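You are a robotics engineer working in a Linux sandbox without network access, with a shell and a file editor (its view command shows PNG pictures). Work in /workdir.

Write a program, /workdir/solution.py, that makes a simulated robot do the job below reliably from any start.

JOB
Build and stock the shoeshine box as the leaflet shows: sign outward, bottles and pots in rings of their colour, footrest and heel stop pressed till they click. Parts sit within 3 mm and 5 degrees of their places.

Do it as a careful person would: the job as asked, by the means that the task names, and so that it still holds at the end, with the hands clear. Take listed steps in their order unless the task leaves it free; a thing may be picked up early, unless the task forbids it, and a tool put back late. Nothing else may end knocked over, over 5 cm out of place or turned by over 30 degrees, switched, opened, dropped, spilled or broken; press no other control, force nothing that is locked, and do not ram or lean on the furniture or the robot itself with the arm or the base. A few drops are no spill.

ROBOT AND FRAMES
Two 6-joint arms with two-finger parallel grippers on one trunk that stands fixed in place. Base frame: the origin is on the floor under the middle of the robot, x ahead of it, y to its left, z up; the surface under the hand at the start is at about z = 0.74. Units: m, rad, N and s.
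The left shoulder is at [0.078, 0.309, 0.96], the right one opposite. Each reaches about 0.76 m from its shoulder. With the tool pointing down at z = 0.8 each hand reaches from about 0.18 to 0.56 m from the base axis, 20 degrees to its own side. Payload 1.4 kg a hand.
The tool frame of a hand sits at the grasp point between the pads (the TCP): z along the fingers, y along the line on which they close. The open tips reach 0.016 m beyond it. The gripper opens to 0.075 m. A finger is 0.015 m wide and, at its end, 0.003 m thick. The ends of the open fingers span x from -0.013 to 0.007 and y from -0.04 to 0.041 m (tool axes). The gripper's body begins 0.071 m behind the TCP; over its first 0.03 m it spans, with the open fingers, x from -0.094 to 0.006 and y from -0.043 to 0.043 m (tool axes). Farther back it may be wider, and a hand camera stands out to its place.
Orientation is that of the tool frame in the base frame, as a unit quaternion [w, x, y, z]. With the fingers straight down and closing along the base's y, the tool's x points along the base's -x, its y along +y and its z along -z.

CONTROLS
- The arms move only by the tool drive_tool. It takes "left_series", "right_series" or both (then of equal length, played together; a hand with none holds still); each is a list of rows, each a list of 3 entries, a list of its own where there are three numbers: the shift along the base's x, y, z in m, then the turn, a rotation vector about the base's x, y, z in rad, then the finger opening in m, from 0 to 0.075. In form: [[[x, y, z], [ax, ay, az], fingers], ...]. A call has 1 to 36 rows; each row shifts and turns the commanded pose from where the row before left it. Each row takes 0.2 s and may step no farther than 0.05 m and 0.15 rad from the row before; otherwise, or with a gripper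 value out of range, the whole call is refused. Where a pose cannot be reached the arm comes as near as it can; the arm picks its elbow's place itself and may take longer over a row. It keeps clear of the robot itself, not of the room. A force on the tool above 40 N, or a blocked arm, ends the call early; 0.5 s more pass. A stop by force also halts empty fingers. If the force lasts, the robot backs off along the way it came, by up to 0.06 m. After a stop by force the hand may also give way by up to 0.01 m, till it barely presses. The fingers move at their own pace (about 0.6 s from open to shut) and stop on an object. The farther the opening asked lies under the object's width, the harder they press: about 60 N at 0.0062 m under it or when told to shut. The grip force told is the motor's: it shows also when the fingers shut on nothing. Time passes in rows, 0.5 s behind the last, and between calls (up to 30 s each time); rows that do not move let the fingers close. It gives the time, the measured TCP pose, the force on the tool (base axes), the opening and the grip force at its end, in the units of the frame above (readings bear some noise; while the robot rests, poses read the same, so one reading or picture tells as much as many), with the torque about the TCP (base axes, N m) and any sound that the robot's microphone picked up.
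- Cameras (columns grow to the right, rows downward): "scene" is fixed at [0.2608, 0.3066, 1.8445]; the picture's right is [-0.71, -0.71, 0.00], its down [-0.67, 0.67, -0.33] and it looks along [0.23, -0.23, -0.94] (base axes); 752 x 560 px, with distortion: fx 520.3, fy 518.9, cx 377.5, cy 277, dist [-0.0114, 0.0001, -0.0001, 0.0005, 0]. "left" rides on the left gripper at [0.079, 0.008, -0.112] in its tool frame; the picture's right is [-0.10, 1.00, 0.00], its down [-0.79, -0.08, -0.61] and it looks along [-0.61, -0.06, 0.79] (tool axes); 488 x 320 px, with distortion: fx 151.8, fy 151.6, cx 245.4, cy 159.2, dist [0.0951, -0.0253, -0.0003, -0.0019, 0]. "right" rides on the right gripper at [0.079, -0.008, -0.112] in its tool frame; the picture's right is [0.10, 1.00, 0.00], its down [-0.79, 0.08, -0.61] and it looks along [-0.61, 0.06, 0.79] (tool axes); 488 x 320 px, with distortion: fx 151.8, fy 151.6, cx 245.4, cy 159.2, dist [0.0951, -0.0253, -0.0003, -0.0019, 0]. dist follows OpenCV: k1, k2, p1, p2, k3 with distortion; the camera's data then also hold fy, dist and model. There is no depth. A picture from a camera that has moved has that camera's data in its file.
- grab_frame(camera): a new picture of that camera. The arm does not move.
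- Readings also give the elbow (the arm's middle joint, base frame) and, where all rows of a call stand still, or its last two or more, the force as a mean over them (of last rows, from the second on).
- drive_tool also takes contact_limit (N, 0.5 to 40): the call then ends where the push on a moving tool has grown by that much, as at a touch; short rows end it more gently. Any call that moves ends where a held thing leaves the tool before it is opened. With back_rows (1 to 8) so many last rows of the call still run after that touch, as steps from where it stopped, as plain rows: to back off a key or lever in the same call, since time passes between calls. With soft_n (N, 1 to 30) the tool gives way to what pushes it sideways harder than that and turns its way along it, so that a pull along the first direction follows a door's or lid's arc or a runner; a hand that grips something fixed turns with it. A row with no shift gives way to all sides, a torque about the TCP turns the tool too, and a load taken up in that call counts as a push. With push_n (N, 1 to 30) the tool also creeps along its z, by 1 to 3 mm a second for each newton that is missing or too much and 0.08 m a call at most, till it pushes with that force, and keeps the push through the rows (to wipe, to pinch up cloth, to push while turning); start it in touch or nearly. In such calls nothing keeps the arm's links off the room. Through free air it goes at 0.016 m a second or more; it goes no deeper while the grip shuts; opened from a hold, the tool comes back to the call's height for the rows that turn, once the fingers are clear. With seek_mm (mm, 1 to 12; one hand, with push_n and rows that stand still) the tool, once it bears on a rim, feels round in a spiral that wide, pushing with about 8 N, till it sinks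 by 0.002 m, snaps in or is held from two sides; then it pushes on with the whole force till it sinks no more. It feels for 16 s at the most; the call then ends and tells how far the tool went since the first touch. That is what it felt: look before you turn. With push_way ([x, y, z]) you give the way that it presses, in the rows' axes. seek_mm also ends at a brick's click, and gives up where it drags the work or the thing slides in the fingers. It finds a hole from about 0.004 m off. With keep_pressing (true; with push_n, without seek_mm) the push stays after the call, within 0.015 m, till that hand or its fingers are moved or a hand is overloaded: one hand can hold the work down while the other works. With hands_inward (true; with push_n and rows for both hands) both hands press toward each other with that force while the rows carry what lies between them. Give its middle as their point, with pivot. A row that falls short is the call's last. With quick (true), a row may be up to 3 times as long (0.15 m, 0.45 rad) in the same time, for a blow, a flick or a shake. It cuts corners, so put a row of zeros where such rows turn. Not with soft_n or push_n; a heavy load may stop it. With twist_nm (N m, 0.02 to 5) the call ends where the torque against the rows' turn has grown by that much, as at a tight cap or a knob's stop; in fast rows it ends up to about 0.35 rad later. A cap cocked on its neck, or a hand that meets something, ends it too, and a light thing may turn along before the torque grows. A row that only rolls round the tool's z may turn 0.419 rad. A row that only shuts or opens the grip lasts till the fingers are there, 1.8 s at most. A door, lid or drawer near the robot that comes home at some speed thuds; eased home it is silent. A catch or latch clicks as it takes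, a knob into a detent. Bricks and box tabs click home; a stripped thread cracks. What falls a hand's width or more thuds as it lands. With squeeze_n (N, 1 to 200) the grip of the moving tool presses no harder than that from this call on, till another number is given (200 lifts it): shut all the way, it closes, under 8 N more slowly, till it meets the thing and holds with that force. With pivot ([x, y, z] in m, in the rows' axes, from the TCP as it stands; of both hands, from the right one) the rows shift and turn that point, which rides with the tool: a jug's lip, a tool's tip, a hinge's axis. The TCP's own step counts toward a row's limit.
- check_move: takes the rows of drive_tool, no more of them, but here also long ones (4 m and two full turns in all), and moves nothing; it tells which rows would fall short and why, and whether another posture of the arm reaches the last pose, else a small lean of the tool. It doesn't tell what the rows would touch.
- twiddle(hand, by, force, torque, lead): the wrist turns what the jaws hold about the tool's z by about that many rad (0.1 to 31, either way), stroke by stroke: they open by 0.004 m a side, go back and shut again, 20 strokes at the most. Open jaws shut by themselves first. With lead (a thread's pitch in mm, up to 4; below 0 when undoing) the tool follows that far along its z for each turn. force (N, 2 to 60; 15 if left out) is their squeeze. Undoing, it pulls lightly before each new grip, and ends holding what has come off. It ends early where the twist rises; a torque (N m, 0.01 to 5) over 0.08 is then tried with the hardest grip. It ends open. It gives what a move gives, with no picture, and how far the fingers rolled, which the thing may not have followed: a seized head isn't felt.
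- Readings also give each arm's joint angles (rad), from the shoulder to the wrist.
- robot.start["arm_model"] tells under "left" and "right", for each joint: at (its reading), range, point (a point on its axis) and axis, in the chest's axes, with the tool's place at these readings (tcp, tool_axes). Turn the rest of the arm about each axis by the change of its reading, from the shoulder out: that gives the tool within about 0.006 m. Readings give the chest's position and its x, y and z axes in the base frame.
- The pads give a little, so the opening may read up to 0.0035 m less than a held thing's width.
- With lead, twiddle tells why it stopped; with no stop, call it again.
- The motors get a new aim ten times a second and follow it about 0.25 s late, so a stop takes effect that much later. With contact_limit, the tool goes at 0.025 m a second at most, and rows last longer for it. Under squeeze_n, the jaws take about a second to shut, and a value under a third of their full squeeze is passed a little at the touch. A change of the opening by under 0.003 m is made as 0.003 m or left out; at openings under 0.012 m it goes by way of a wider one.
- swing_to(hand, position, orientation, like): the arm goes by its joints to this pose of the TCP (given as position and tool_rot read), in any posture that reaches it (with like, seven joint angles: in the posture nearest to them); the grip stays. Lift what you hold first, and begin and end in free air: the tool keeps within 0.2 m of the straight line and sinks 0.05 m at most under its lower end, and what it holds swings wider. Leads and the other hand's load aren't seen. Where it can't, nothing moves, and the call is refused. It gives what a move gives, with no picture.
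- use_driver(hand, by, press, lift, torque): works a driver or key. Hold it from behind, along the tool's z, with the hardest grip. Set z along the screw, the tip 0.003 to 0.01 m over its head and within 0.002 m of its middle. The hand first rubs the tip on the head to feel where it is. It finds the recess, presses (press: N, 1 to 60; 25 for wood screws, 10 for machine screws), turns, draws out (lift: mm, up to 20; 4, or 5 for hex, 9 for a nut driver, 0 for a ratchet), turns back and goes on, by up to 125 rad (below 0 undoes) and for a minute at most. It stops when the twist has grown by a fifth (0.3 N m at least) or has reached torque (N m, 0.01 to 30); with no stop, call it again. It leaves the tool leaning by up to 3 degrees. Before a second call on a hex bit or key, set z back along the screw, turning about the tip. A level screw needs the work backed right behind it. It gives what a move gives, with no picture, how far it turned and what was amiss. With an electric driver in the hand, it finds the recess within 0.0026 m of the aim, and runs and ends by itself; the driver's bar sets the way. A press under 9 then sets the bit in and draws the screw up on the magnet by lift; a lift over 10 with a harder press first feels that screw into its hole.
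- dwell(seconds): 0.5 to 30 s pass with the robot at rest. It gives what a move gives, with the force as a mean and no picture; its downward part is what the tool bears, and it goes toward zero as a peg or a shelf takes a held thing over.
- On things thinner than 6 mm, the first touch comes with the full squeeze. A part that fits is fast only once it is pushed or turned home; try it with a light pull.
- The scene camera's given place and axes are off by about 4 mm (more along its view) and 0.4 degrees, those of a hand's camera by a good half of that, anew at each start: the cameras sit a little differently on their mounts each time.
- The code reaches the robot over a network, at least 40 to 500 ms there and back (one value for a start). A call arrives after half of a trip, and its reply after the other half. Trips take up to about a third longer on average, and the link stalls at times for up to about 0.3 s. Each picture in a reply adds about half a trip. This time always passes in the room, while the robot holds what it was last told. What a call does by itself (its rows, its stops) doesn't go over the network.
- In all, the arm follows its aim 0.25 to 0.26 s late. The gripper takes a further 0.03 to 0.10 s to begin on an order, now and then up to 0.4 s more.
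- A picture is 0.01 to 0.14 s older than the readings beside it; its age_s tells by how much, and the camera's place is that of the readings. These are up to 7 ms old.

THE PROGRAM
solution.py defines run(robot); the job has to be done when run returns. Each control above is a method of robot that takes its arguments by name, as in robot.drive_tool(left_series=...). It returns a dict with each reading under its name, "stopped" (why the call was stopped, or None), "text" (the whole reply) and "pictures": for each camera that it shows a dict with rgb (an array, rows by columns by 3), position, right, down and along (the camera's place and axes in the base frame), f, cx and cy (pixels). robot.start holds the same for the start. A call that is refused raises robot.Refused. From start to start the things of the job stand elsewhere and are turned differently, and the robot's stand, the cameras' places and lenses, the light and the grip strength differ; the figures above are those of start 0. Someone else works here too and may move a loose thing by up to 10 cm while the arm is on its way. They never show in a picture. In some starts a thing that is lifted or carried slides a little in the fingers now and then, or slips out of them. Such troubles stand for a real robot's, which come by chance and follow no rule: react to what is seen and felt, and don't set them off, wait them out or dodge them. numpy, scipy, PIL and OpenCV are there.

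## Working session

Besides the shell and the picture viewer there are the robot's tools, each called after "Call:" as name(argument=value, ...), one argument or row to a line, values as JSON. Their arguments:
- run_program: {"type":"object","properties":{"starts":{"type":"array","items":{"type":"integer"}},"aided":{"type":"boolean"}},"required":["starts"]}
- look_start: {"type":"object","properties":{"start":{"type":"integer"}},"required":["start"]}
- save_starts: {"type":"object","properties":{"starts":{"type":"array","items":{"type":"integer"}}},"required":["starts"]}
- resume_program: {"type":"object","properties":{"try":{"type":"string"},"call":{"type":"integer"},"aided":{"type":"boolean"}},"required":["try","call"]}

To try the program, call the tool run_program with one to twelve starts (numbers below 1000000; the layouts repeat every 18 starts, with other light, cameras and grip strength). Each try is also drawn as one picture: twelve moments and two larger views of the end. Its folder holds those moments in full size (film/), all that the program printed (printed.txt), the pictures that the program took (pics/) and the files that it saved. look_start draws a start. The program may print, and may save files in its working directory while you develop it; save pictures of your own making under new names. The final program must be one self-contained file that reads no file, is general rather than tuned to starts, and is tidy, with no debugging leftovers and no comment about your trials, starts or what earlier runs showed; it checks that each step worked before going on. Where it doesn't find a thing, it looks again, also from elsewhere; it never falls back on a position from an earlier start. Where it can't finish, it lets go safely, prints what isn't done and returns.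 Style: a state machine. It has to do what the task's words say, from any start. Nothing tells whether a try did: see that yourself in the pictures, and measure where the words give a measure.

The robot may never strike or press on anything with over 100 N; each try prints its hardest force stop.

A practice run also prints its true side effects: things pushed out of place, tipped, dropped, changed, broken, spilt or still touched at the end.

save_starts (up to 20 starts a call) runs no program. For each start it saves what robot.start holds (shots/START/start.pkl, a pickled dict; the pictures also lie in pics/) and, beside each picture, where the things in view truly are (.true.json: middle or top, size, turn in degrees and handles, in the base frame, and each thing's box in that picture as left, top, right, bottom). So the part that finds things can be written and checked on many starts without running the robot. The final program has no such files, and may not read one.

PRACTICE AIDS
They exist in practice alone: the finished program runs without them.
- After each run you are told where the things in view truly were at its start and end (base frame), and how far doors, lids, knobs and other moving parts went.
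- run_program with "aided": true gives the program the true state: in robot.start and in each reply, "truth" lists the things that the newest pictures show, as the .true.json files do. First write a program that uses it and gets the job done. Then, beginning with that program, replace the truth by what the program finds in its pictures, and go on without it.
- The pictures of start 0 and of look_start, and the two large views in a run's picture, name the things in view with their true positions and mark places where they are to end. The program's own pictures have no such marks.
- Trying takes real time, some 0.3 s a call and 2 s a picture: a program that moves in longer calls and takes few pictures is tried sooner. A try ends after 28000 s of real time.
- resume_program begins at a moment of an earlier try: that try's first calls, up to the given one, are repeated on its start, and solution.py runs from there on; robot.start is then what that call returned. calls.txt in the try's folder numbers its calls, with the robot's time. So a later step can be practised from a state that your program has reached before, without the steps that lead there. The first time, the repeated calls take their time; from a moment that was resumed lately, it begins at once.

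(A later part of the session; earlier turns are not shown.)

```bash
cd /workdir; cat src/55_kinds.py src/70_planner.py
```

```text
# ------------------------------------------------------------------------------- parts

ROUND = 24
GRASP = np.dtype([("tool", float, (4, 4)), ("width", float), ("cost", float), ("lean", float)])


def pinches(point, width, pitches, yaws=(0,), cost=0.0, pad=3, turn=np.eye(3), most_lean=13):
    """Grasps that put the spot of the pads which lies `pad` mm beyond the TCP on a point."""
    return [(pose(np.array(point) * MM, turn) @ hand_pose((0, 0, 0), yaw * DEG, pitch * DEG)
             @ pose(-pad * MM * EZ), width * MM, cost, most_lean)
            for yaw in yaws for pitch in pitches]


class Kind:
    """What the parts of one sort share.  Turned by 1 / folds of a turn, a part is the same."""

    def __init__(self, shape, folds, weight=0.0, grasps=(), rests=((0, 0, 0),), height=0):
        self.shape, self.folds, self.weight = shape, folds, weight
        self.grasps = np.array([grasp for grasp in grasps if not PALM[0].holds_any(
            apply(inverse(grasp[0]), shape.skin), 3 * MM)], GRASP)
        self.symmetries = np.array([turned(EZ, 2 * np.pi * i / folds) for i in range(folds)])
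        turns = [turned(np.array(rest), DEG) for rest in rests]
        self.rests = [shifted(turn, (height * MM - apply(turn, shape.corners)[:, 2].min()) * EZ)
                      for turn in turns]


def round_kind(shape, weight, *grips):
    """Each grip is given as (height, width, spot of the pads, cost)."""
    grasps = [grasp for height, width, pad, cost in grips for grasp in
              pinches((0, 0, height), width, range(-120, 121, 10), cost=cost, pad=pad)]
    return Kind(shape, ROUND, weight, grasps, [(0, 0, 0), (0, 90, 0)])


def panel_kind(name):
    """A panel is best held so that one of its ends lies under the hand's camera.  A hand that
    has to lean takes it with the very fingertips, as a full grip would wedge it in the rack."""
    offsets = ({0: 0.0, 20: 0.3, -15: 0.3, -27: 0.6, -37: 1.0} if "end" in name
               else {42: 0.0, 62: 0.6, 10: 2.0})
    grasps = []
    for (offset, cost), (sign, yaw) in itertools.product(offsets.items(), ((-1, 0), (1, 180))):
        grasps += pinches((sign * offset, 0, 32), 6, range(-30, 51, 10), [yaw], cost, most_lean=7)
        grasps += pinches((sign * offset, 0, 37), 6, (25, 40), [yaw], cost + 12, 16, most_lean=15)
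    return Kind(panel_shape(name), 1 if "sign" in name else 2, 0.3, grasps)


def frame_kind():
    """The frame is only ever slid over the table, by one of its posts."""
    return Kind(frame_shape(), 2, 0.0, [grasp for x in (-118, 118) for grasp in
                                        pinches((x, -70, 42), 24, range(-20, 31, 10), (0, 180))])


def heel_stop_kind():
    """Held by its ends it can be stood up; held by its back and its pin it can be shifted."""
    grasps = (pinches((0, 0, PIN_LENGTH + 8), 40, range(-140, 141, 5), pad=13.3)
              + pinches((0, 0, 12), 24, range(40, 141, 10), (0, 180), 1.5, 13.3,
                        rot(90 * DEG * EX)))
    return Kind(heel_stop_shape(), 2, 0.1, grasps, [(0, 90, 0), (0, 180, 0)])


def deck_kind():
    """The fingers reach into two of the wells."""
    grasps = []
    for colour, cost in (("white", 0.0), ("black", 3.0)):
        pot, bottle = np.array(POT_WELLS["red"]), np.array(BOTTLE_WELLS[colour])
        across = unit(pot - bottle)
        rims = np.array([pot - 18.5 * across, bottle + 13 * across])
        yaw = np.arctan2(-across[0], across[1]) / DEG
        grasps += pinches((*rims.mean(axis=0), 4), norm(rims[0] - rims[1]), range(-20, 46, 5),
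                          [yaw, yaw + 180], cost, pad=6)
    return Kind(deck_shape(), 1, 1.6, grasps, height=16)


def bar_kind(shape, folds, weight, height, *grips, **options):
    """Each grip is given as (place along the part, width, cost)."""
    grasps = [grasp for x, width, cost in grips for grasp in
              pinches((x, 0, height), width, range(-30, 51, 10), (0, 180), cost, pad=8)]
    return Kind(shape, folds, weight, grasps, **options)


def catalogue():
    """All things, in the order in which they are looked for."""
    end_panel = panel_kind("end panel")
    pillar = round_kind(pillar_shape(), 0.2, (56, 24, 3, 0), (60, 24, 10, 0.7))
    dauber = round_kind(dauber_shape(), 0.2, (84, 16, 3, 0), (48, 25, 10, 0.7))
    return {
        "frame": frame_kind(),
        "deck": deck_kind(),
        "battens": Kind(battens_shape(), 2),
        "full rack": Kind(rack_shape(RACK_SLOTS), 1),
        "rack": Kind(rack_shape(), 2),
        **{name: end_panel if "end" in name else panel_kind(name) for name in RACK_SLOTS},
        "leaflet": Kind(leaflet_shape(), 1, rests=[(60, 0, 0)]),
        "footrest": bar_kind(footrest_shape(), 1, 1.2, 12, (0, 52, 0), (-25, 50, 1), (25, 54, 1),
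                             (-60, 47, 6), (-88, 45, 12), (86, 47, 12)),
        **{colour + " pot": round_kind(pot_shape(colour), 0.6, (67, 40, 3, 0), (66, 40, 10, 1),
                                       (50, 40, 3, 1)) for colour in POT_WELLS},
        "brush": bar_kind(brush_shape(), 2, 0.4, 23, (0, 31, 0), (-15, 31, 0.2), (15, 31, 0.2),
                          (-28, 31, 0.6), (28, 31, 0.6)),
        **{colour + " bottle": round_kind(bottle_shape(colour), 0.5, (90, 22, 3, 0),
                                          (62, 30, 9, 0.3)) for colour in BOTTLE_WELLS},
        "pillar 1": pillar, "pillar 2": pillar, "dauber 1": dauber, "dauber 2": dauber,
        "block": Kind(block_shape(), 2),
        "heel stop": heel_stop_kind()}


@dataclasses.dataclass(frozen=True)
class Step:
    """A part's picture in the leaflet, its seat, and how far it slides down to it, in mm."""

    number: int
    name: str
    place: tuple
    depth: float
    guide: str = "frame"
    yaw: float = 0.0
    clicks: bool = False

    @property
    def seat(self):
        return pose(np.array(self.place) * MM) @ turned(EZ, self.yaw * DEG)


WELL_DEPTH = DECK_TOP - BASE_TOP
STEPS = [
    Step(2, "sign panel", (0, -70, BASE_TOP), 42),
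    Step(2, "long panel", (0, 70, BASE_TOP), 42),
    Step(3, "end panel 1", (-118, 0, BASE_TOP), 42, yaw=90),
    Step(3, "end panel 2", (118, 0, BASE_TOP), 42, yaw=90),
    Step(4, "deck", (0, 0, POST_TOP), ROD_TOP - POST_TOP),
    *[Step(5, colour + " pot", (*well, BASE_TOP), WELL_DEPTH, "deck")
      for colour, well in POT_WELLS.items()],
    *[Step(6, colour + " bottle", (*well, BASE_TOP), WELL_DEPTH, "deck")
      for colour, well in BOTTLE_WELLS.items()],
    Step(7, "dauber 1", (*DAUBER_WELLS[0], BASE_TOP), WELL_DEPTH, "deck"),
    Step(7, "dauber 2", (*DAUBER_WELLS[1], BASE_TOP), WELL_DEPTH, "deck"),
    Step(8, "brush", (0, 0, DECK_TOP - RECESS_DEPTH), RECESS_DEPTH, "deck"),
    Step(9, "pillar 1", (-ROD_X, 0, DECK_TOP), ROD_TOP - DECK_TOP),
    Step(9, "pillar 2", (ROD_X, 0, DECK_TOP), ROD_TOP - DECK_TOP),
    Step(10, "footrest", (0, 0, DECK_TOP + 70), ROD_TOP - DECK_TOP - 70, clicks=True),
    Step(11, "heel stop", (HEEL_HOLE_X, 0, DECK_TOP + 88 - PIN_LENGTH), PIN_LENGTH, "footrest",
         clicks=True),
]


# ---------------------------------------------------------------------------- planning

CELL = 2 * MM
MAP_CORNER, MAP_SIZE = np.array([-0.2, -0.9], np.float32), (660, 950)
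MARGINS = np.array([0, 2, 4, 8, 14, 24]) * MM
TIGHTNESS = np.array([np.inf, 12.0, 5.0, 2.0, 0.7, 0.2, 0.0])
TRUNK = [cuboid((-190, 166), (-450, 450), (700, 861)), drum(50, (-20, 0, 855), (-20, 0, 1900)),
         *[drum(55, (60, y, 855), (60, y, 1000)) for y in (-300, 300)]]
PICK_PLAY, PLACE_PLAY = 20 * MM, 8 * MM
HOVER = 12 * MM
FRAME_SHIFT = 42 * MM
HOP_COST = 9.0
# Ways to take a part, as (degrees by which the fingers tilt it as they close, play, cost).
TAKES = [(lean, play, cost + abs(lean) ** 3 / 40)
         for play, cost, leans in ((PICK_PLAY, 0, (4, 7, 10, 13, 15)), (10 * MM, 3, (7, 13)))
         for lean in (0, *leans, *np.negative(leans))]


class Relief:
    """The heights of all obstacles over the table, widened by each of the margins."""

    def __init__(self, world, *but, extra=()):
        heights = np.full(MAP_SIZE, 2.0, np.float32)
        (_, right), (far, left) = self._cells(world.table + [(0, 0), (0, 0.05)])
        heights[:far, right:left] = TABLE_Z
        for solids, place in [(TRUNK, np.eye(4)), *world.bodies(*but), *extra]:
            for solid in solids:
                self._stamp(heights, solid, place)
        self.levels = [heights]
        for step in np.diff(MARGINS):
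            disc = cv2.getStructuringElement(cv2.MORPH_ELLIPSE, (2 * round(step / CELL) + 1,) * 2)
            self.levels.append(cv2.dilate(self.levels[-1], disc))

    @staticmethod
    def _cells(points):
        cells = ((points[..., :2] - MAP_CORNER) / CELL + 0.5).astype(np.int32)
        return np.clip(cells, 0, np.array(MAP_SIZE, np.int32) - 1)

    def _stamp(self, heights, solid, place):
        corners = apply(place, solid.corners)
        cells = self._cells(corners)
        mask = np.zeros(np.ptp(cells, axis=0) + 1, np.uint8)
        cv2.fillConvexPoly(mask, cv2.convexHull((cells - cells.min(axis=0))[:, ::-1].copy()), 1)
        cells = np.argwhere(mask) + cells.min(axis=0)
        planes = solid.planes @ inverse(place)
        planes = planes[planes[:, 2] > 0.3]
        tops = -((cells * CELL + MAP_CORNER) @ planes[:, :2].T + planes[:, 3]) / planes[:, 2]
        np.maximum.at(heights, tuple(cells.T), tops.min(axis=1, initial=corners[:, 2].max()))

    def depth(self, points, level=-1):
        """How far the points lie under the tops of the widened obstacles."""
        cells = self._cells(points)
        return self.levels[level][cells[..., 0], cells[..., 1]] - points[..., 2]

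    def tightness(self, clouds):
        """For each cloud of points a cost that grows as it comes closer to an obstacle."""
        kept = np.full(len(clouds), len(MARGINS))
        owners, chosen = np.nonzero(self.depth(clouds) > -0.5 * MM)
        points = clouds[owners, chosen]
        for level in reversed(range(len(MARGINS))):
            hit = self.depth(points, level) > -0.5 * MM
            owners, points = owners[hit], points[hit]
            kept[owners] = level
        return TIGHTNESS[kept]


@dataclasses.dataclass
class Spot:
    """A place for a part, and how far the part has to slide straight up to leave it."""

    pose: np.ndarray
    depth: float = 0.0


@dataclasses.dataclass(eq=False)
class Hop:
    """One arm takes a thing by a grasp and brings it to a spot."""

    thing: Thing
    arm: Arm
    tool: np.ndarray
    lean: float
    width: float
    opening: float
    spot: Spot
    final: bool
    cost: float
    choice: tuple

    @property
    def grip(self):
        return self.thing.tipped(self.lean) @ self.tool


def strain(arm, tools, depth, least_leeway=0.04):
    """A cost for tool poses that lean, or near which the arm is hard to steer."""
    angles = arm.solve(np.array([tools, shifted(tools, (depth + HOVER) * EZ)]))
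    leeway = arm.leeway(angles)
    cost = (3 * np.exp(-np.maximum(leeway, 0) / 0.08) + 0.3 * angles[..., 4] ** 2
            + 20 * np.minimum(angles[..., 2] + 0.7, 0) ** 2 + 0.15 * angles[..., 5] ** 2
            + 2 * (1 + tools[..., 2, 2]))
    fit = (leeway > least_leeway) & (tools[..., 2, 2] < -0.1) & (abs(tools[..., 2, 1]) < 0.26)
    return np.where(fit, cost, np.inf).max(axis=0)


def stances(arm, kind, grasps, spot, relief, play, **limits):
    """The costs of holding a part at a spot, for each of its symmetries and each grasp."""
    tools = spot.pose @ kind.symmetries[:, None] @ grasps["tool"]
    cost = strain(arm, tools, spot.depth, **limits)
    for width in np.unique(grasps["width"]):
        chosen = np.isfinite(cost) & (grasps["width"] == width)
        if chosen.any():
            angles = arm.solve(tools[chosen])
            cost[chosen] += (relief.tightness(arm.points(angles, width + play))
                             + np.where(arm.self_clearance(angles) < 0.085, np.inf, 0))
    return cost


def holding(arm, spot, relief):
    """The cost of bringing a part to a spot as it is held, and the best symmetry for it."""
    kind, grasp = arm.held.kind, np.array([(inverse(arm.held.local), arm.gap, 0)], GRASP)
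    costs = stances(arm, kind, grasp, spot, relief, PLACE_PLAY / 2, least_leeway=-0.02)
    return costs.min(), kind.symmetries[costs.argmin()]


def widest_opening(arm, relief):
    """How far the fingers can open where they are."""
    openings = np.minimum(arm.gap + np.linspace(PICK_PLAY, PLACE_PLAY, 4) + MM, FULL_OPENING)
    return next((opening for opening in openings
                 if relief.tightness(arm.points(arm.posture[None], opening)) < 3), openings[-1])


def better_place(world, frame, steps):
    """A place near by where the frame is much easier to build on, or None."""
    def trouble(place, step):
        part = world.things[step.name]
        tools = place @ step.seat @ part.kind.symmetries[:, None] @ part.kind.grasps["tool"]
        arms = sorted(world.arms, key=lambda arm: norm(arm.stand.pose[:3, 3] - part.middle))
        near, far = (strain(arm, tools, step.depth * MM, 0.2).min() for arm in arms)
        return min(near, far + HOP_COST, 3 * HOP_COST)

    def cost(place):
        return (sum(trouble(place, step) for step in steps)
                + norm(twist_between(frame.pose, place).reshape(2, 3)) @ (HOP_COST / 0.06, 5))

    steps = [step for step in steps if world.things[step.name].kind.folds < ROUND]
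    relief = Relief(world, *world.family(frame))
    places = [nudged(frame.home, np.r_[shift, yaw * DEG * EZ])
              for shift in compass(12) * FRAME_SHIFT for yaw in range(-20, 21, 10)]
    best = min((place for place in places
                if relief.depth(apply(place, frame.shape.skin), 4).max() < 2 * MM),
               key=cost, default=frame.pose)
    return Spot(best) if cost(best) < cost(frame.pose) else None


def free_spots(world, kind, relief):
    """Places spread over the table where a part can be set down for a new grasp."""
    centres = grid(np.arange(0.24, 0.67, 0.02), np.arange(-0.42, 0.6, 0.02), [TABLE_Z])
    for rest in kind.rests:
        rest = shifted(rest, -apply(rest, kind.shape.middle)[0] * (1, 1, 0))
        footprint = apply(rest, kind.shape.skin) * (1, 1, 0)
        yaws, count = (1, 30) if kind.folds == ROUND and rest[2, 2] > 0.99 else (12, 18)
        for yaw in np.arange(yaws) * 30 * DEG:
            points = centres[:, None] + apply(turned(EZ, yaw), footprint)
            free = centres[((relief.depth(points) < MM) & world.over_table(points, 0.03)).all(1)]
            apart = 1 - norm(free - (0.4, 0, TABLE_Z))
            for _ in range(min(len(free), count)):
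                centre = free[np.argmax(apart)]
                apart = np.minimum(apart, norm(free - centre))
                yield Spot(pose(centre) @ turned(EZ, yaw) @ rest)


def grasp_costs(world, kind, spot, relief, play):
    """The costs by arm, symmetry and grasp."""
    return kind.grasps["cost"] / 2 + np.array(
        [stances(arm, kind, kind.grasps, spot, relief, play) for arm in world.arms])


def taking_costs(world, thing, relief):
    return np.array([grasp_costs(world, thing.kind, Spot(thing.tipped(lean)), relief, play)
                     + np.where(abs(lean) > thing.kind.grasps["lean"], np.inf, cost)
                     for lean, play, cost in TAKES])


def gets_hemmed_in(world, thing, coming):
    """Whether a thing will be much harder to take once these bodies are there."""
    now, later = (taking_costs(world, thing, Relief(world, thing, extra=extra)).min()
                  for extra in ((), coming))
    return later > now + HOP_COST


def plan_hop(world, thing, goal, shunned=0, coming=()):
    """The first hop of the best way to a spot, or None.  Coming bodies have to be there first."""
    kind, relief = thing.kind, Relief(world, thing, extra=coming)
    takes = taking_costs(world, thing, Relief(world, thing))
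    taking = takes.min(axis=(0, 2)) + shunned
    spots, onward = [goal], np.zeros(1)
    leaving = grasp_costs(world, kind, goal, relief, PLACE_PLAY).min(axis=1)[None]
    if coming or (taking + leaving).min() > HOP_COST + taking.min() + leaving.min():
        spots += free_spots(world, kind, relief)
        leaving = np.array([*leaving, *(grasp_costs(world, kind, spot, relief, PICK_PLAY).min(1)
                                        for spot in spots[1:])])
        between = np.array([(each + leaving).min(axis=(1, 2)) for each in leaving]) + HOP_COST
        onward = np.r_[0, between[1:, 0]]
        for _ in range(2):
            onward = np.minimum(onward, (between + onward).min(axis=1))
        onward[0] = np.inf if coming else 0
    total = taking + leaving + onward[:, None, None]
    spot, arm, grasp = np.unravel_index(np.argmin(total), total.shape)
    thing.dbg=(taking.min(1),leaving[0].min(1),taking[arm,grasp],leaving[spot,arm,grasp],spot) #DEV
    if not np.isfinite(total.min()):
        return None
    take, symmetry = divmod(np.argmin(takes[:, arm, :, grasp]), kind.folds)
    (lean, play, _), (tool, width, *_) = TAKES[take], kind.grasps[grasp]
    return Hop(thing, world.arms[arm], kind.symmetries[symmetry] @ tool, lean, width,
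               min(width + play, FULL_OPENING), spots[spot], spot == 0, total.min(), (arm, grasp))
```

```bash
cd /workdir; cat src/60_world.py
```

```text
# ------------------------------------------------------------------------------- world

TABLE_AXES = (np.arange(0.15, 1.0, 0.005), np.arange(-0.75, 0.85, 0.005))
TABLE_POINTS = grid(*TABLE_AXES, [TABLE_Z])
ON_TABLE = spread((4, 4, 0.05), (0.02, 0.02, 3))
IN_HAND = spread((3, 0.2, 3), (0.3, 5, 0.7))
IN_SEAT, ANY_WAY = spread(0.3, 0.3), spread(3, 3)
KEPT_VIEWS = 13
MOVED = 20
SURE_FIND, LIKELY_FIND = 0.78, 0.6


class Thing(Node):
    """A part or a fixture.  It hangs on the ground, on an arm or on the box."""

    def __init__(self, name, kind, ground):
        super().__init__(ground, np.eye(4), np.zeros((6, 6)))
        self.name, self.kind, self.shape = name, kind, kind.shape
        self.known = self.seated = False
        self.misses = 0
        self.last_seen = 0
        self.home = self.pose
        self.hints = []

    @property
    def lost(self):
        return self.misses >= 2

    @property
    def middle(self):
        return apply(self.pose, self.shape.middle)[0]

    @property
    def top(self):
        return apply(self.pose, self.shape.corners)[:, 2].max()

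    def tipped(self, degrees):
        """The pose after a tilt about the thing's x axis, over the edge on which it then rests."""
        poses = np.array([self.pose, self.pose @ turned(EX, degrees * DEG)])
        before, after = apply(poses, self.shape.corners)[..., 2].min(axis=1)
        return shifted(poses[1], (before - after) * EZ)

    def nearest(self, place):
        """Of the poses that look the same as this one, the nearest to the thing's own."""
        turn, fold = inverse(place) @ self.pose, 2 * np.pi / self.kind.folds
        yaw = np.arctan2(turn[1, 0] - turn[0, 1], turn[0, 0] + turn[1, 1])
        return place @ turned(EZ, yaw if self.kind.folds == ROUND else round(yaw / fold) * fold)

    @property
    def slack(self):
        """How the thing may move on its parent if something pushes it."""
        on_box = IN_SEAT if self.seated else ANY_WAY
        return {Ground: ON_TABLE, Arm: IN_HAND, Thing: on_box}[type(self.parent)]


class World:
    """All that is known of the places of the arms and the things."""

    def __init__(self, robot):
        self.robot, self.belief = robot, Belief()
        self.ground = Ground(self.belief)
        self.arms = [Arm(robot, side, self.ground) for side in ("left", "right")]
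        self.scene_camera = Node(self.ground, camera_pose(robot.start["pictures"]["scene"]),
                                 spread(6, 0.4))
        mounts = [self.scene_camera] + [node for arm in self.arms
                                        for node in (arm.stand, arm.camera)]
        self.mounts = {node: (node.local, self.belief.covariance[node.slot, node.slot].copy())
                       for node in mounts}
        self.viewpoints = itertools.cycle([Node(self.ground, np.eye(4), ANY_WAY)
                                           for _ in range(KEPT_VIEWS)])
        self.views = collections.deque(maxlen=KEPT_VIEWS)
        self.greys = {}
        self.view_count = 0
        self.table = np.array([(axis[0], axis[-1]) for axis in TABLE_AXES]).T
        self.things = {name: Thing(name, kind, self.ground) for name, kind in catalogue().items()}

    def known(self, *but):
        return [thing for thing in self.things.values() if thing.known and thing not in but]

    def family(self, thing):
        """A thing and all that has been put on it."""
        return [thing] + [other for other in self.known() if other.parent is thing]

    def bodies(self, *but):
        return [(thing.shape.solids, thing.pose) for thing in self.known(*but)]

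    def look(self, arm=None):
        """Takes a picture with an arm's camera or the scene camera and learns from it."""
        name = arm.side if arm else "scene"
        newest = max((each.reply for each in self.arms), key=lambda reply: reply["time_s"])
        for each in self.arms:
            if each.reply is not newest:
                each.note(newest)
        view = self._add_view(self.robot.grab_frame(camera=name)["pictures"][name], arm)
        for each in self.arms:
            if each.held:
                self.belief.loosen(each.held, IN_HAND / 30 ** 2)
        for thing in self.known(self.things["leaflet"], self.things["battens"]):
            self.track(view, thing)
            fit = view.fits[thing]
            if fit and fit.good:
                thing.misses, thing.last_seen = 0, view.number
            elif fit and fit.shown > 0.5 and thing.parent is self.ground:
                thing.misses += thing.name not in ("rack", "block")
        seen(self, view, arm) #DEV
        return view

    def wait(self, seconds):
        reply = self.robot.dwell(seconds=seconds)
        for arm in self.arms:
            arm.note(reply)

    def confirm(self, arm, thing):
        """Takes a look, and tells whether the thing is still where it is thought to be."""
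        fit = self.look(arm).fits[thing]
        if fit and not fit.good:
            thing.misses += 2
        return not thing.lost

    def find_again(self, thing, least=SURE_FIND):
        """Searches the views that were taken since a thing was last seen."""
        views = [view for view in self.views if view.number > thing.last_seen]
        return thing.known and not thing.lost or bool(views) and self.search(thing, views, least)

    def forget(self):
        """Starts afresh, with nothing known of the things or of the arms' errors."""
        self.views.clear()
        for thing in self.things.values():
            thing.known = False
        for node, (local, doubt) in self.mounts.items():
            node.reset(node.parent, node.parent.pose @ local, doubt)
        for arm in self.arms:
            self.belief.loosen(arm, np.diag(ERROR_SPREADS.ravel() ** 2), keep=0.0)
            arm.correct(USUAL_ERRORS - arm.errors)

    def agreement(self):
        """The share of the sightings in the kept views that bear the belief out."""
        return np.mean([True] + [fit.good and not fit.moved for view in self.views
                                 for fit in view.fits.values() if fit])

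    def turn_round(self, thing):
        thing.local = thing.local @ turned(EZ, np.pi)

    def pin(self, thing, place, weights):
        """Takes in that a thing has to lie at this place on its parent."""
        information = weights.T @ weights
        self.belief.update(thing.against(thing.parent), information,
                           information @ twist_between(thing.pose, place))

    def take(self, arm, thing, tool, lean):
        """Hangs a thing on the arm whose fingers have just shut on it and squared it up."""
        resting, thing.local = thing.pose, inverse(thing.parent.pose) @ thing.tipped(lean)
        self.belief.loosen(thing, spread((1.5, 1.5, 0.3), 1.5 + 0.3 * abs(lean)))
        off = twist_between(thing.pose @ tool, arm.pose)
        axes = both(arm.pose[:3, :3].T)[[1, 3, 5]]
        information = np.diag([0.4 * MM, 0.25 * DEG, 0.6 * DEG] ** np.array(-2.0))
        pads = arm.pose[:3, 3]
        self.belief.update(axes @ (thing.jacobian(pads) - arm.jacobian(pads)), information,
                           information @ axes @ off)
        if not lean:
            self.look(arm)
        thing.hints = [resting]
        thing.attach(arm)
        self.belief.loosen(thing, spread(0.3, (0.2, 0.7, 0.5)))
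        arm.held = thing

    def jolt(self, arm, degrees=2.5):
        """Takes in that a touch may have swung what the arm holds about the pads."""
        arm.held.shake(arm.pose[:3, 3], spread(0, degrees * EY))

    def leave(self, arm, parent):
        thing, arm.held = arm.held, None
        thing.attach(parent)
        thing.shake(thing.middle, spread((0.7, 0.7, 1.5), 1.5))

    def write_off(self, thing):
        thing.known, thing.seated, thing.misses = False, False, 0

    def lose(self, arm):
        thing = arm.held
        self.leave(arm, self.ground)
        self.write_off(thing)
        thing.last_seen = self.view_count

    def _add_view(self, picture, arm):
        camera, viewpoint = arm.camera if arm else self.scene_camera, next(self.viewpoints)
        second_order = np.trace(self.belief.doubt(camera.against(self.ground))[3:, 3:])
        viewpoint.reset(camera, camera.pose, spread(300 * second_order, second_order / 2 / DEG))
        viewpoint.attach(self.ground)
        self.view_count += 1
        view = View(picture, viewpoint, self.view_count)
        view.riders = [(solids, inverse(camera.pose) @ place) for each in self.arms
                       for solids, place in each.bodies(with_camera=each is not arm)]
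        pixels = grid(*[np.arange(4, size, 6) for size in view.size])
        spots = view.on_level(pixels, TABLE_Z)[:, :2]
        bare = ((spots > (0.24, -0.46)) & (spots < (0.68, 0.6))).all(axis=1)
        bare &= ~view.at(view.cover(view.robot_bodies + self.bodies(), 3), pixels)
        self.greys[arm] = view.balance(pixels[bare], self.greys.get(arm))
        self.views.append(view)
        return view

    def track(self, view, thing):
        """Improves a thing's pose from a view, if it shows there."""
        shape, pixel = thing.shape, view.pixel_size(thing.middle)
        jacobian = thing.against(view.viewpoint)
        doubt = self.belief.doubt(jacobian) + spread(0.05, 0.02)
        axes = both(thing.parent.pose[:3, :3])
        slack = axes @ thing.slack @ axes.T
        fit = view.fits[thing] = view.examine(shape, thing.pose, self.bodies(thing), doubt, slack)
        if fit:
            # Over the box, glossy parts take on the colour of its wood.
            fit.tinted = thing.parent is not self.ground
        if not (fit and fit.good):
            return
        ray = unit(thing.middle - view.pose[:3, 3])
        floor = spread(0.1 + 0.15 * pixel / MM, 0.15 * pixel / shape.radius / DEG)
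        floor[:3, :3] += np.outer(ray, ray) * (0.3 * pixel ** 2 * view.focal[0] / shape.radius) ** 2
        damping = np.linalg.inv(np.eye(6) + fit.information @ (floor + 0.005 * doubt))
        information, pull = damping @ fit.information, damping @ fit.pull
        gains = [pull @ np.linalg.solve(information + np.linalg.inv(prior), pull)
                 for prior in (doubt, doubt + slack)]
        fit.gain = gains[1] - gains[0] #DEV
        fit.moved = gains[1] - gains[0] > MOVED
        if not fit.sure and (gains[0] > 16 or np.trace(doubt[:3, :3]) > (2 * pixel) ** 2):
            return
        if fit.moved:
            self.belief.loosen(thing, thing.slack)
        self.belief.update(jacobian, information, pull)

    @staticmethod
    def _votes(sights, colour, height):
        """For each spot over the table, how many views show the colour and how many see it."""
        total, count = 0.0, 0
        for view, taken in sights:
            pixels = view.project(TABLE_POINTS + height * EZ)
            open_to_see = view.contains(pixels) & ~view.at(taken, pixels)
            total = total + open_to_see * view.at(view.like(colour), pixels)
            count = count + open_to_see
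        return np.reshape([total, count], [2, *map(len, TABLE_AXES)])

    def over_table(self, points, border=0.0):
        flat = points[..., :2]
        return ((flat > self.table[0] + border) & (flat < self.table[1] - border)).all(axis=-1)

    def find_table(self):
        """The table top reaches as far as the views show it grey."""
        total, count = self._votes(self._sights(None, self.views), TABLE, 0)
        votes = np.clip(total - 0.4 * count, -1, 1)
        for _, axis in itertools.product(range(2), (1, 0)):
            across = TABLE_AXES[1 - axis]
            inside = (across > self.table[0, 1 - axis]) & (across < self.table[1, 1 - axis])
            running = np.cumsum(votes.compress(inside, 1 - axis).sum(axis=1 - axis))
            gains = np.triu(running - running[:, None])
            ends = np.unravel_index(np.argmax(gains), gains.shape)
            self.table[:, axis] = TABLE_AXES[axis][list(ends)]

    def _likely_spots(self, sights, shape, rest, count):
        """The spots over the table that show most of the shape's main colour."""
        colour = np.argmax(np.bincount(shape.patches["colour"], shape.patches["area"]))
        own = apply(rest, shape.patches["point"][shape.patches["colour"] == colour])
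        total, seen = self._votes(sights, colour, np.quantile(own[:, 2], 0.6))
        heat = total / (seen + 0.4) * self.over_table(TABLE_POINTS).reshape(total.shape)
        width = 0.3 * np.ptp(own[:, :2], axis=0).min() / 0.005
        heat = (cv2.GaussianBlur(heat, (0, 0), width)
                - 0.6 * cv2.GaussianBlur(heat, (0, 0), 3 * width)).ravel()
        for _ in range(count):
            spot = TABLE_POINTS[np.argmax(heat)]
            heat[norm(TABLE_POINTS - spot) < 0.8 * shape.radius] = -1
            yield spot

    def _candidates(self, kind, rest, sights):
        """Scored poses in which a thing of this kind may rest on the table."""
        shape = kind.shape
        middle = apply(rest, shape.middle)[0]
        narrow, wide = np.sort(np.ptp(apply(rest, shape.corners)[:, :2], axis=0))
        folds = kind.folds if rest[2, 2] > 0.99 else 1
        angle = np.clip(0.7 * narrow / wide, 0.17, 0.3) * (folds < ROUND)
        starts = [turned(EZ, yaw) @ shifted(rest, -middle * (1, 1, 0))
                  for yaw in np.arange(0, 2 * np.pi / folds, angle or 1)]
        step = 0.004 + 0.04 * wide
        for spot in self._likely_spots(sights, shape, rest, 4):
            centre = spot + middle[2] * EZ
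            clear = [(view, taken) for view, taken in sights
                     if view.contains(view.project(centre), 8)
                     and not view.at(taken, view.project(centre))]
            clear = sorted(clear, key=lambda sight: sight[0].pixel_size(centre))[:4]
            if not clear:
                continue
            place = best_place(clear, shape, shifted(starts, spot),
                               grid(*[np.arange(-4, 5) * step] * 2, [0]))[1]
            score, place = climb(clear, shape, place, step / 2, angle / 2)
            yield score, place
            if folds == 1:
                centre = apply(place, shape.middle)[0]
                yield score, pose(centre) @ turned(EZ, np.pi) @ pose(-centre) @ place

    def _sights(self, thing, views):
        return [(view, view.cover(view.robot_bodies + self.bodies(*self.family(thing)), 1))
                for view in views]

    def _merit(self, thing, place, views):
        """How well a pose is borne out by the nearest views, each taken by itself."""
        merits = []
        for view in sorted(views, key=lambda view: view.pixel_size(place[:3, 3])):
            doubt = self.belief.doubt(view.viewpoint.jacobian(place[:3, 3])) + spread(0.2, 0.1)
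            fit = view.examine(thing.shape, place, self.bodies(thing), doubt, ON_TABLE)
            merits += [(fit.merit * fit.shown, fit.shown)] if fit else []
            if len(merits) == 5:
                break
        total, weight = np.sum([(0, 0.1), *merits], axis=0)
        return total / weight

    def search(self, thing, views, least=LIKELY_FIND):
        """Looks for a thing where it was headed and all over the table; tells if it was found."""
        sights, found = self._sights(thing, views), [(0.0, None)]
        found += [(self._merit(thing, place, views) + 0.1, place) for place in thing.hints]
        for rank, rest in enumerate(thing.kind.rests):
            found += [(self._merit(thing, place, views) + 0.3 * score - 0.15 * bool(rank), place)
                      for score, place in self._candidates(thing.kind, rest, sights)
                      if score > 0.25]
            merit, place = max(found, key=lambda each: each[0])
            if merit > 0.85:
                break
        if merit < least:
            return False
        thing.scores = [merit]+sorted([m for m,p in found[1:] if norm(twist_between(p,place)*(1,1,1,.02,.02,.02*(thing.kind.folds==1)))>0.02])[::-1] #DEV
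        unsure = max(np.trace(self.belief.doubt(view.viewpoint.jacobian(place[:3, 3])[:3]))
                     for view in views) ** 0.5 / MM + 4
        if thing.name == "frame" and thing.last_seen:
            place = thing.nearest(place)
        thing.reset(self.ground, place, spread((unsure, unsure, 0.2), (0.1, 0.1, 6)))
        thing.known, thing.misses, thing.last_seen = True, 0, self.view_count
        trace("found", thing.name, thing.scores[:2], place[:3, 3], place[2, 2]) #DEV
        for view in sorted(views, key=lambda view: view.pixel_size(thing.middle)):
            self.track(view, thing)
        thing.home = thing.pose
        return True

    def find_leaflet(self):
        """The leaflet leans somewhere at the back and faces the robot."""
        leaflet = self.things["leaflet"]
        sights = self._sights(leaflet, self.views)
        starts = [pose((0.7, 0.1, TABLE_Z)) @ turned(EZ, yaw * DEG) @ leaflet.kind.rests[0]
                  for yaw in range(-110, -69, 10)]
        shifts = grid(np.arange(-0.14, 0.15, 0.02), np.arange(-0.4, 0.41, 0.04), [0])
        place = best_place(sights, leaflet.shape, starts, shifts)[1]
        for _ in range(3):
            place = climb(sights, leaflet.shape, place, 0.01, 5 * DEG)[1]
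        leaflet.reset(self.ground, place, ANY_WAY)
        leaflet.known = True

    def evidence(self, thing, points, normal, colour):
        """How much these points on a face of a thing show a colour, and in how many pixels."""
        total, pixels = 0.0, 1e-6
        area = np.prod(np.sort(np.ptp(points, axis=0))[1:])
        world_points = apply(thing.pose, points)
        for view in self.views:
            facing = max(0, unit(view.eye(thing.pose) - points.mean(axis=0)) @ normal - 0.15)
            seen = view.shows(points, thing.shape, thing.pose,
                              view.robot_bodies + self.bodies(thing))
            weight = seen * facing * area / len(points) / view.pixel_size(world_points) ** 2
            total += weight @ view.at(view.like(COLOUR_NAMES.index(colour)),
                                      view.project(world_points))
            pixels += weight.sum()
        return total / pixels, pixels

    def _put_beside(self, name, other, offset):
        thing = self.things[name]
        thing.reset(other, other.pose @ pose(np.array(offset) * MM), spread((1, 1, 0.3), 0.4))
        thing.attach(self.ground)
        thing.known = True

    def _unpack_rack(self):
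        """Tells the sign panel by its lettering, and takes the panels one by one from here on."""
        rack = self.things["full rack"]
        lettering = grid(np.linspace(-60, 60, 25), [-43], np.linspace(20, 38, 4)) * MM
        this_side, other_side = (self.evidence(rack, lettering * (1, sign, 1), -sign * EY, "sign")
                                 for sign in (1, -1))
        if (other_side[0] - 0.2) * other_side[1] > (this_side[0] - 0.2) * this_side[1]:
            self.turn_round(rack)
        rack.ev=this_side,other_side #DEV
        for name, offset in {"rack": (0, 0, 0), **RACK_SLOTS}.items():
            self._put_beside(name, rack, offset)
        rack.known = False

    def find_all(self):
        """Looks in the kept views for all that is not known, and tells what is still missing."""
        things, views = self.things, list(self.views)
        for name, thing in things.items():
            if thing.known or name in ("battens", "rack", *RACK_SLOTS):
                continue
            if name == "leaflet":
                self.find_leaflet()
                self.find_table()
            elif name == "full rack":
                if not things["rack"].known and self.search(thing, views):
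                    self._unpack_rack()
            elif self.search(thing, views) and name == "deck":
                self._put_beside("battens", thing, (0, 0, -16))
        return [name for name in ("frame", *(step.name for step in STEPS))
                if not things[name].known]
```

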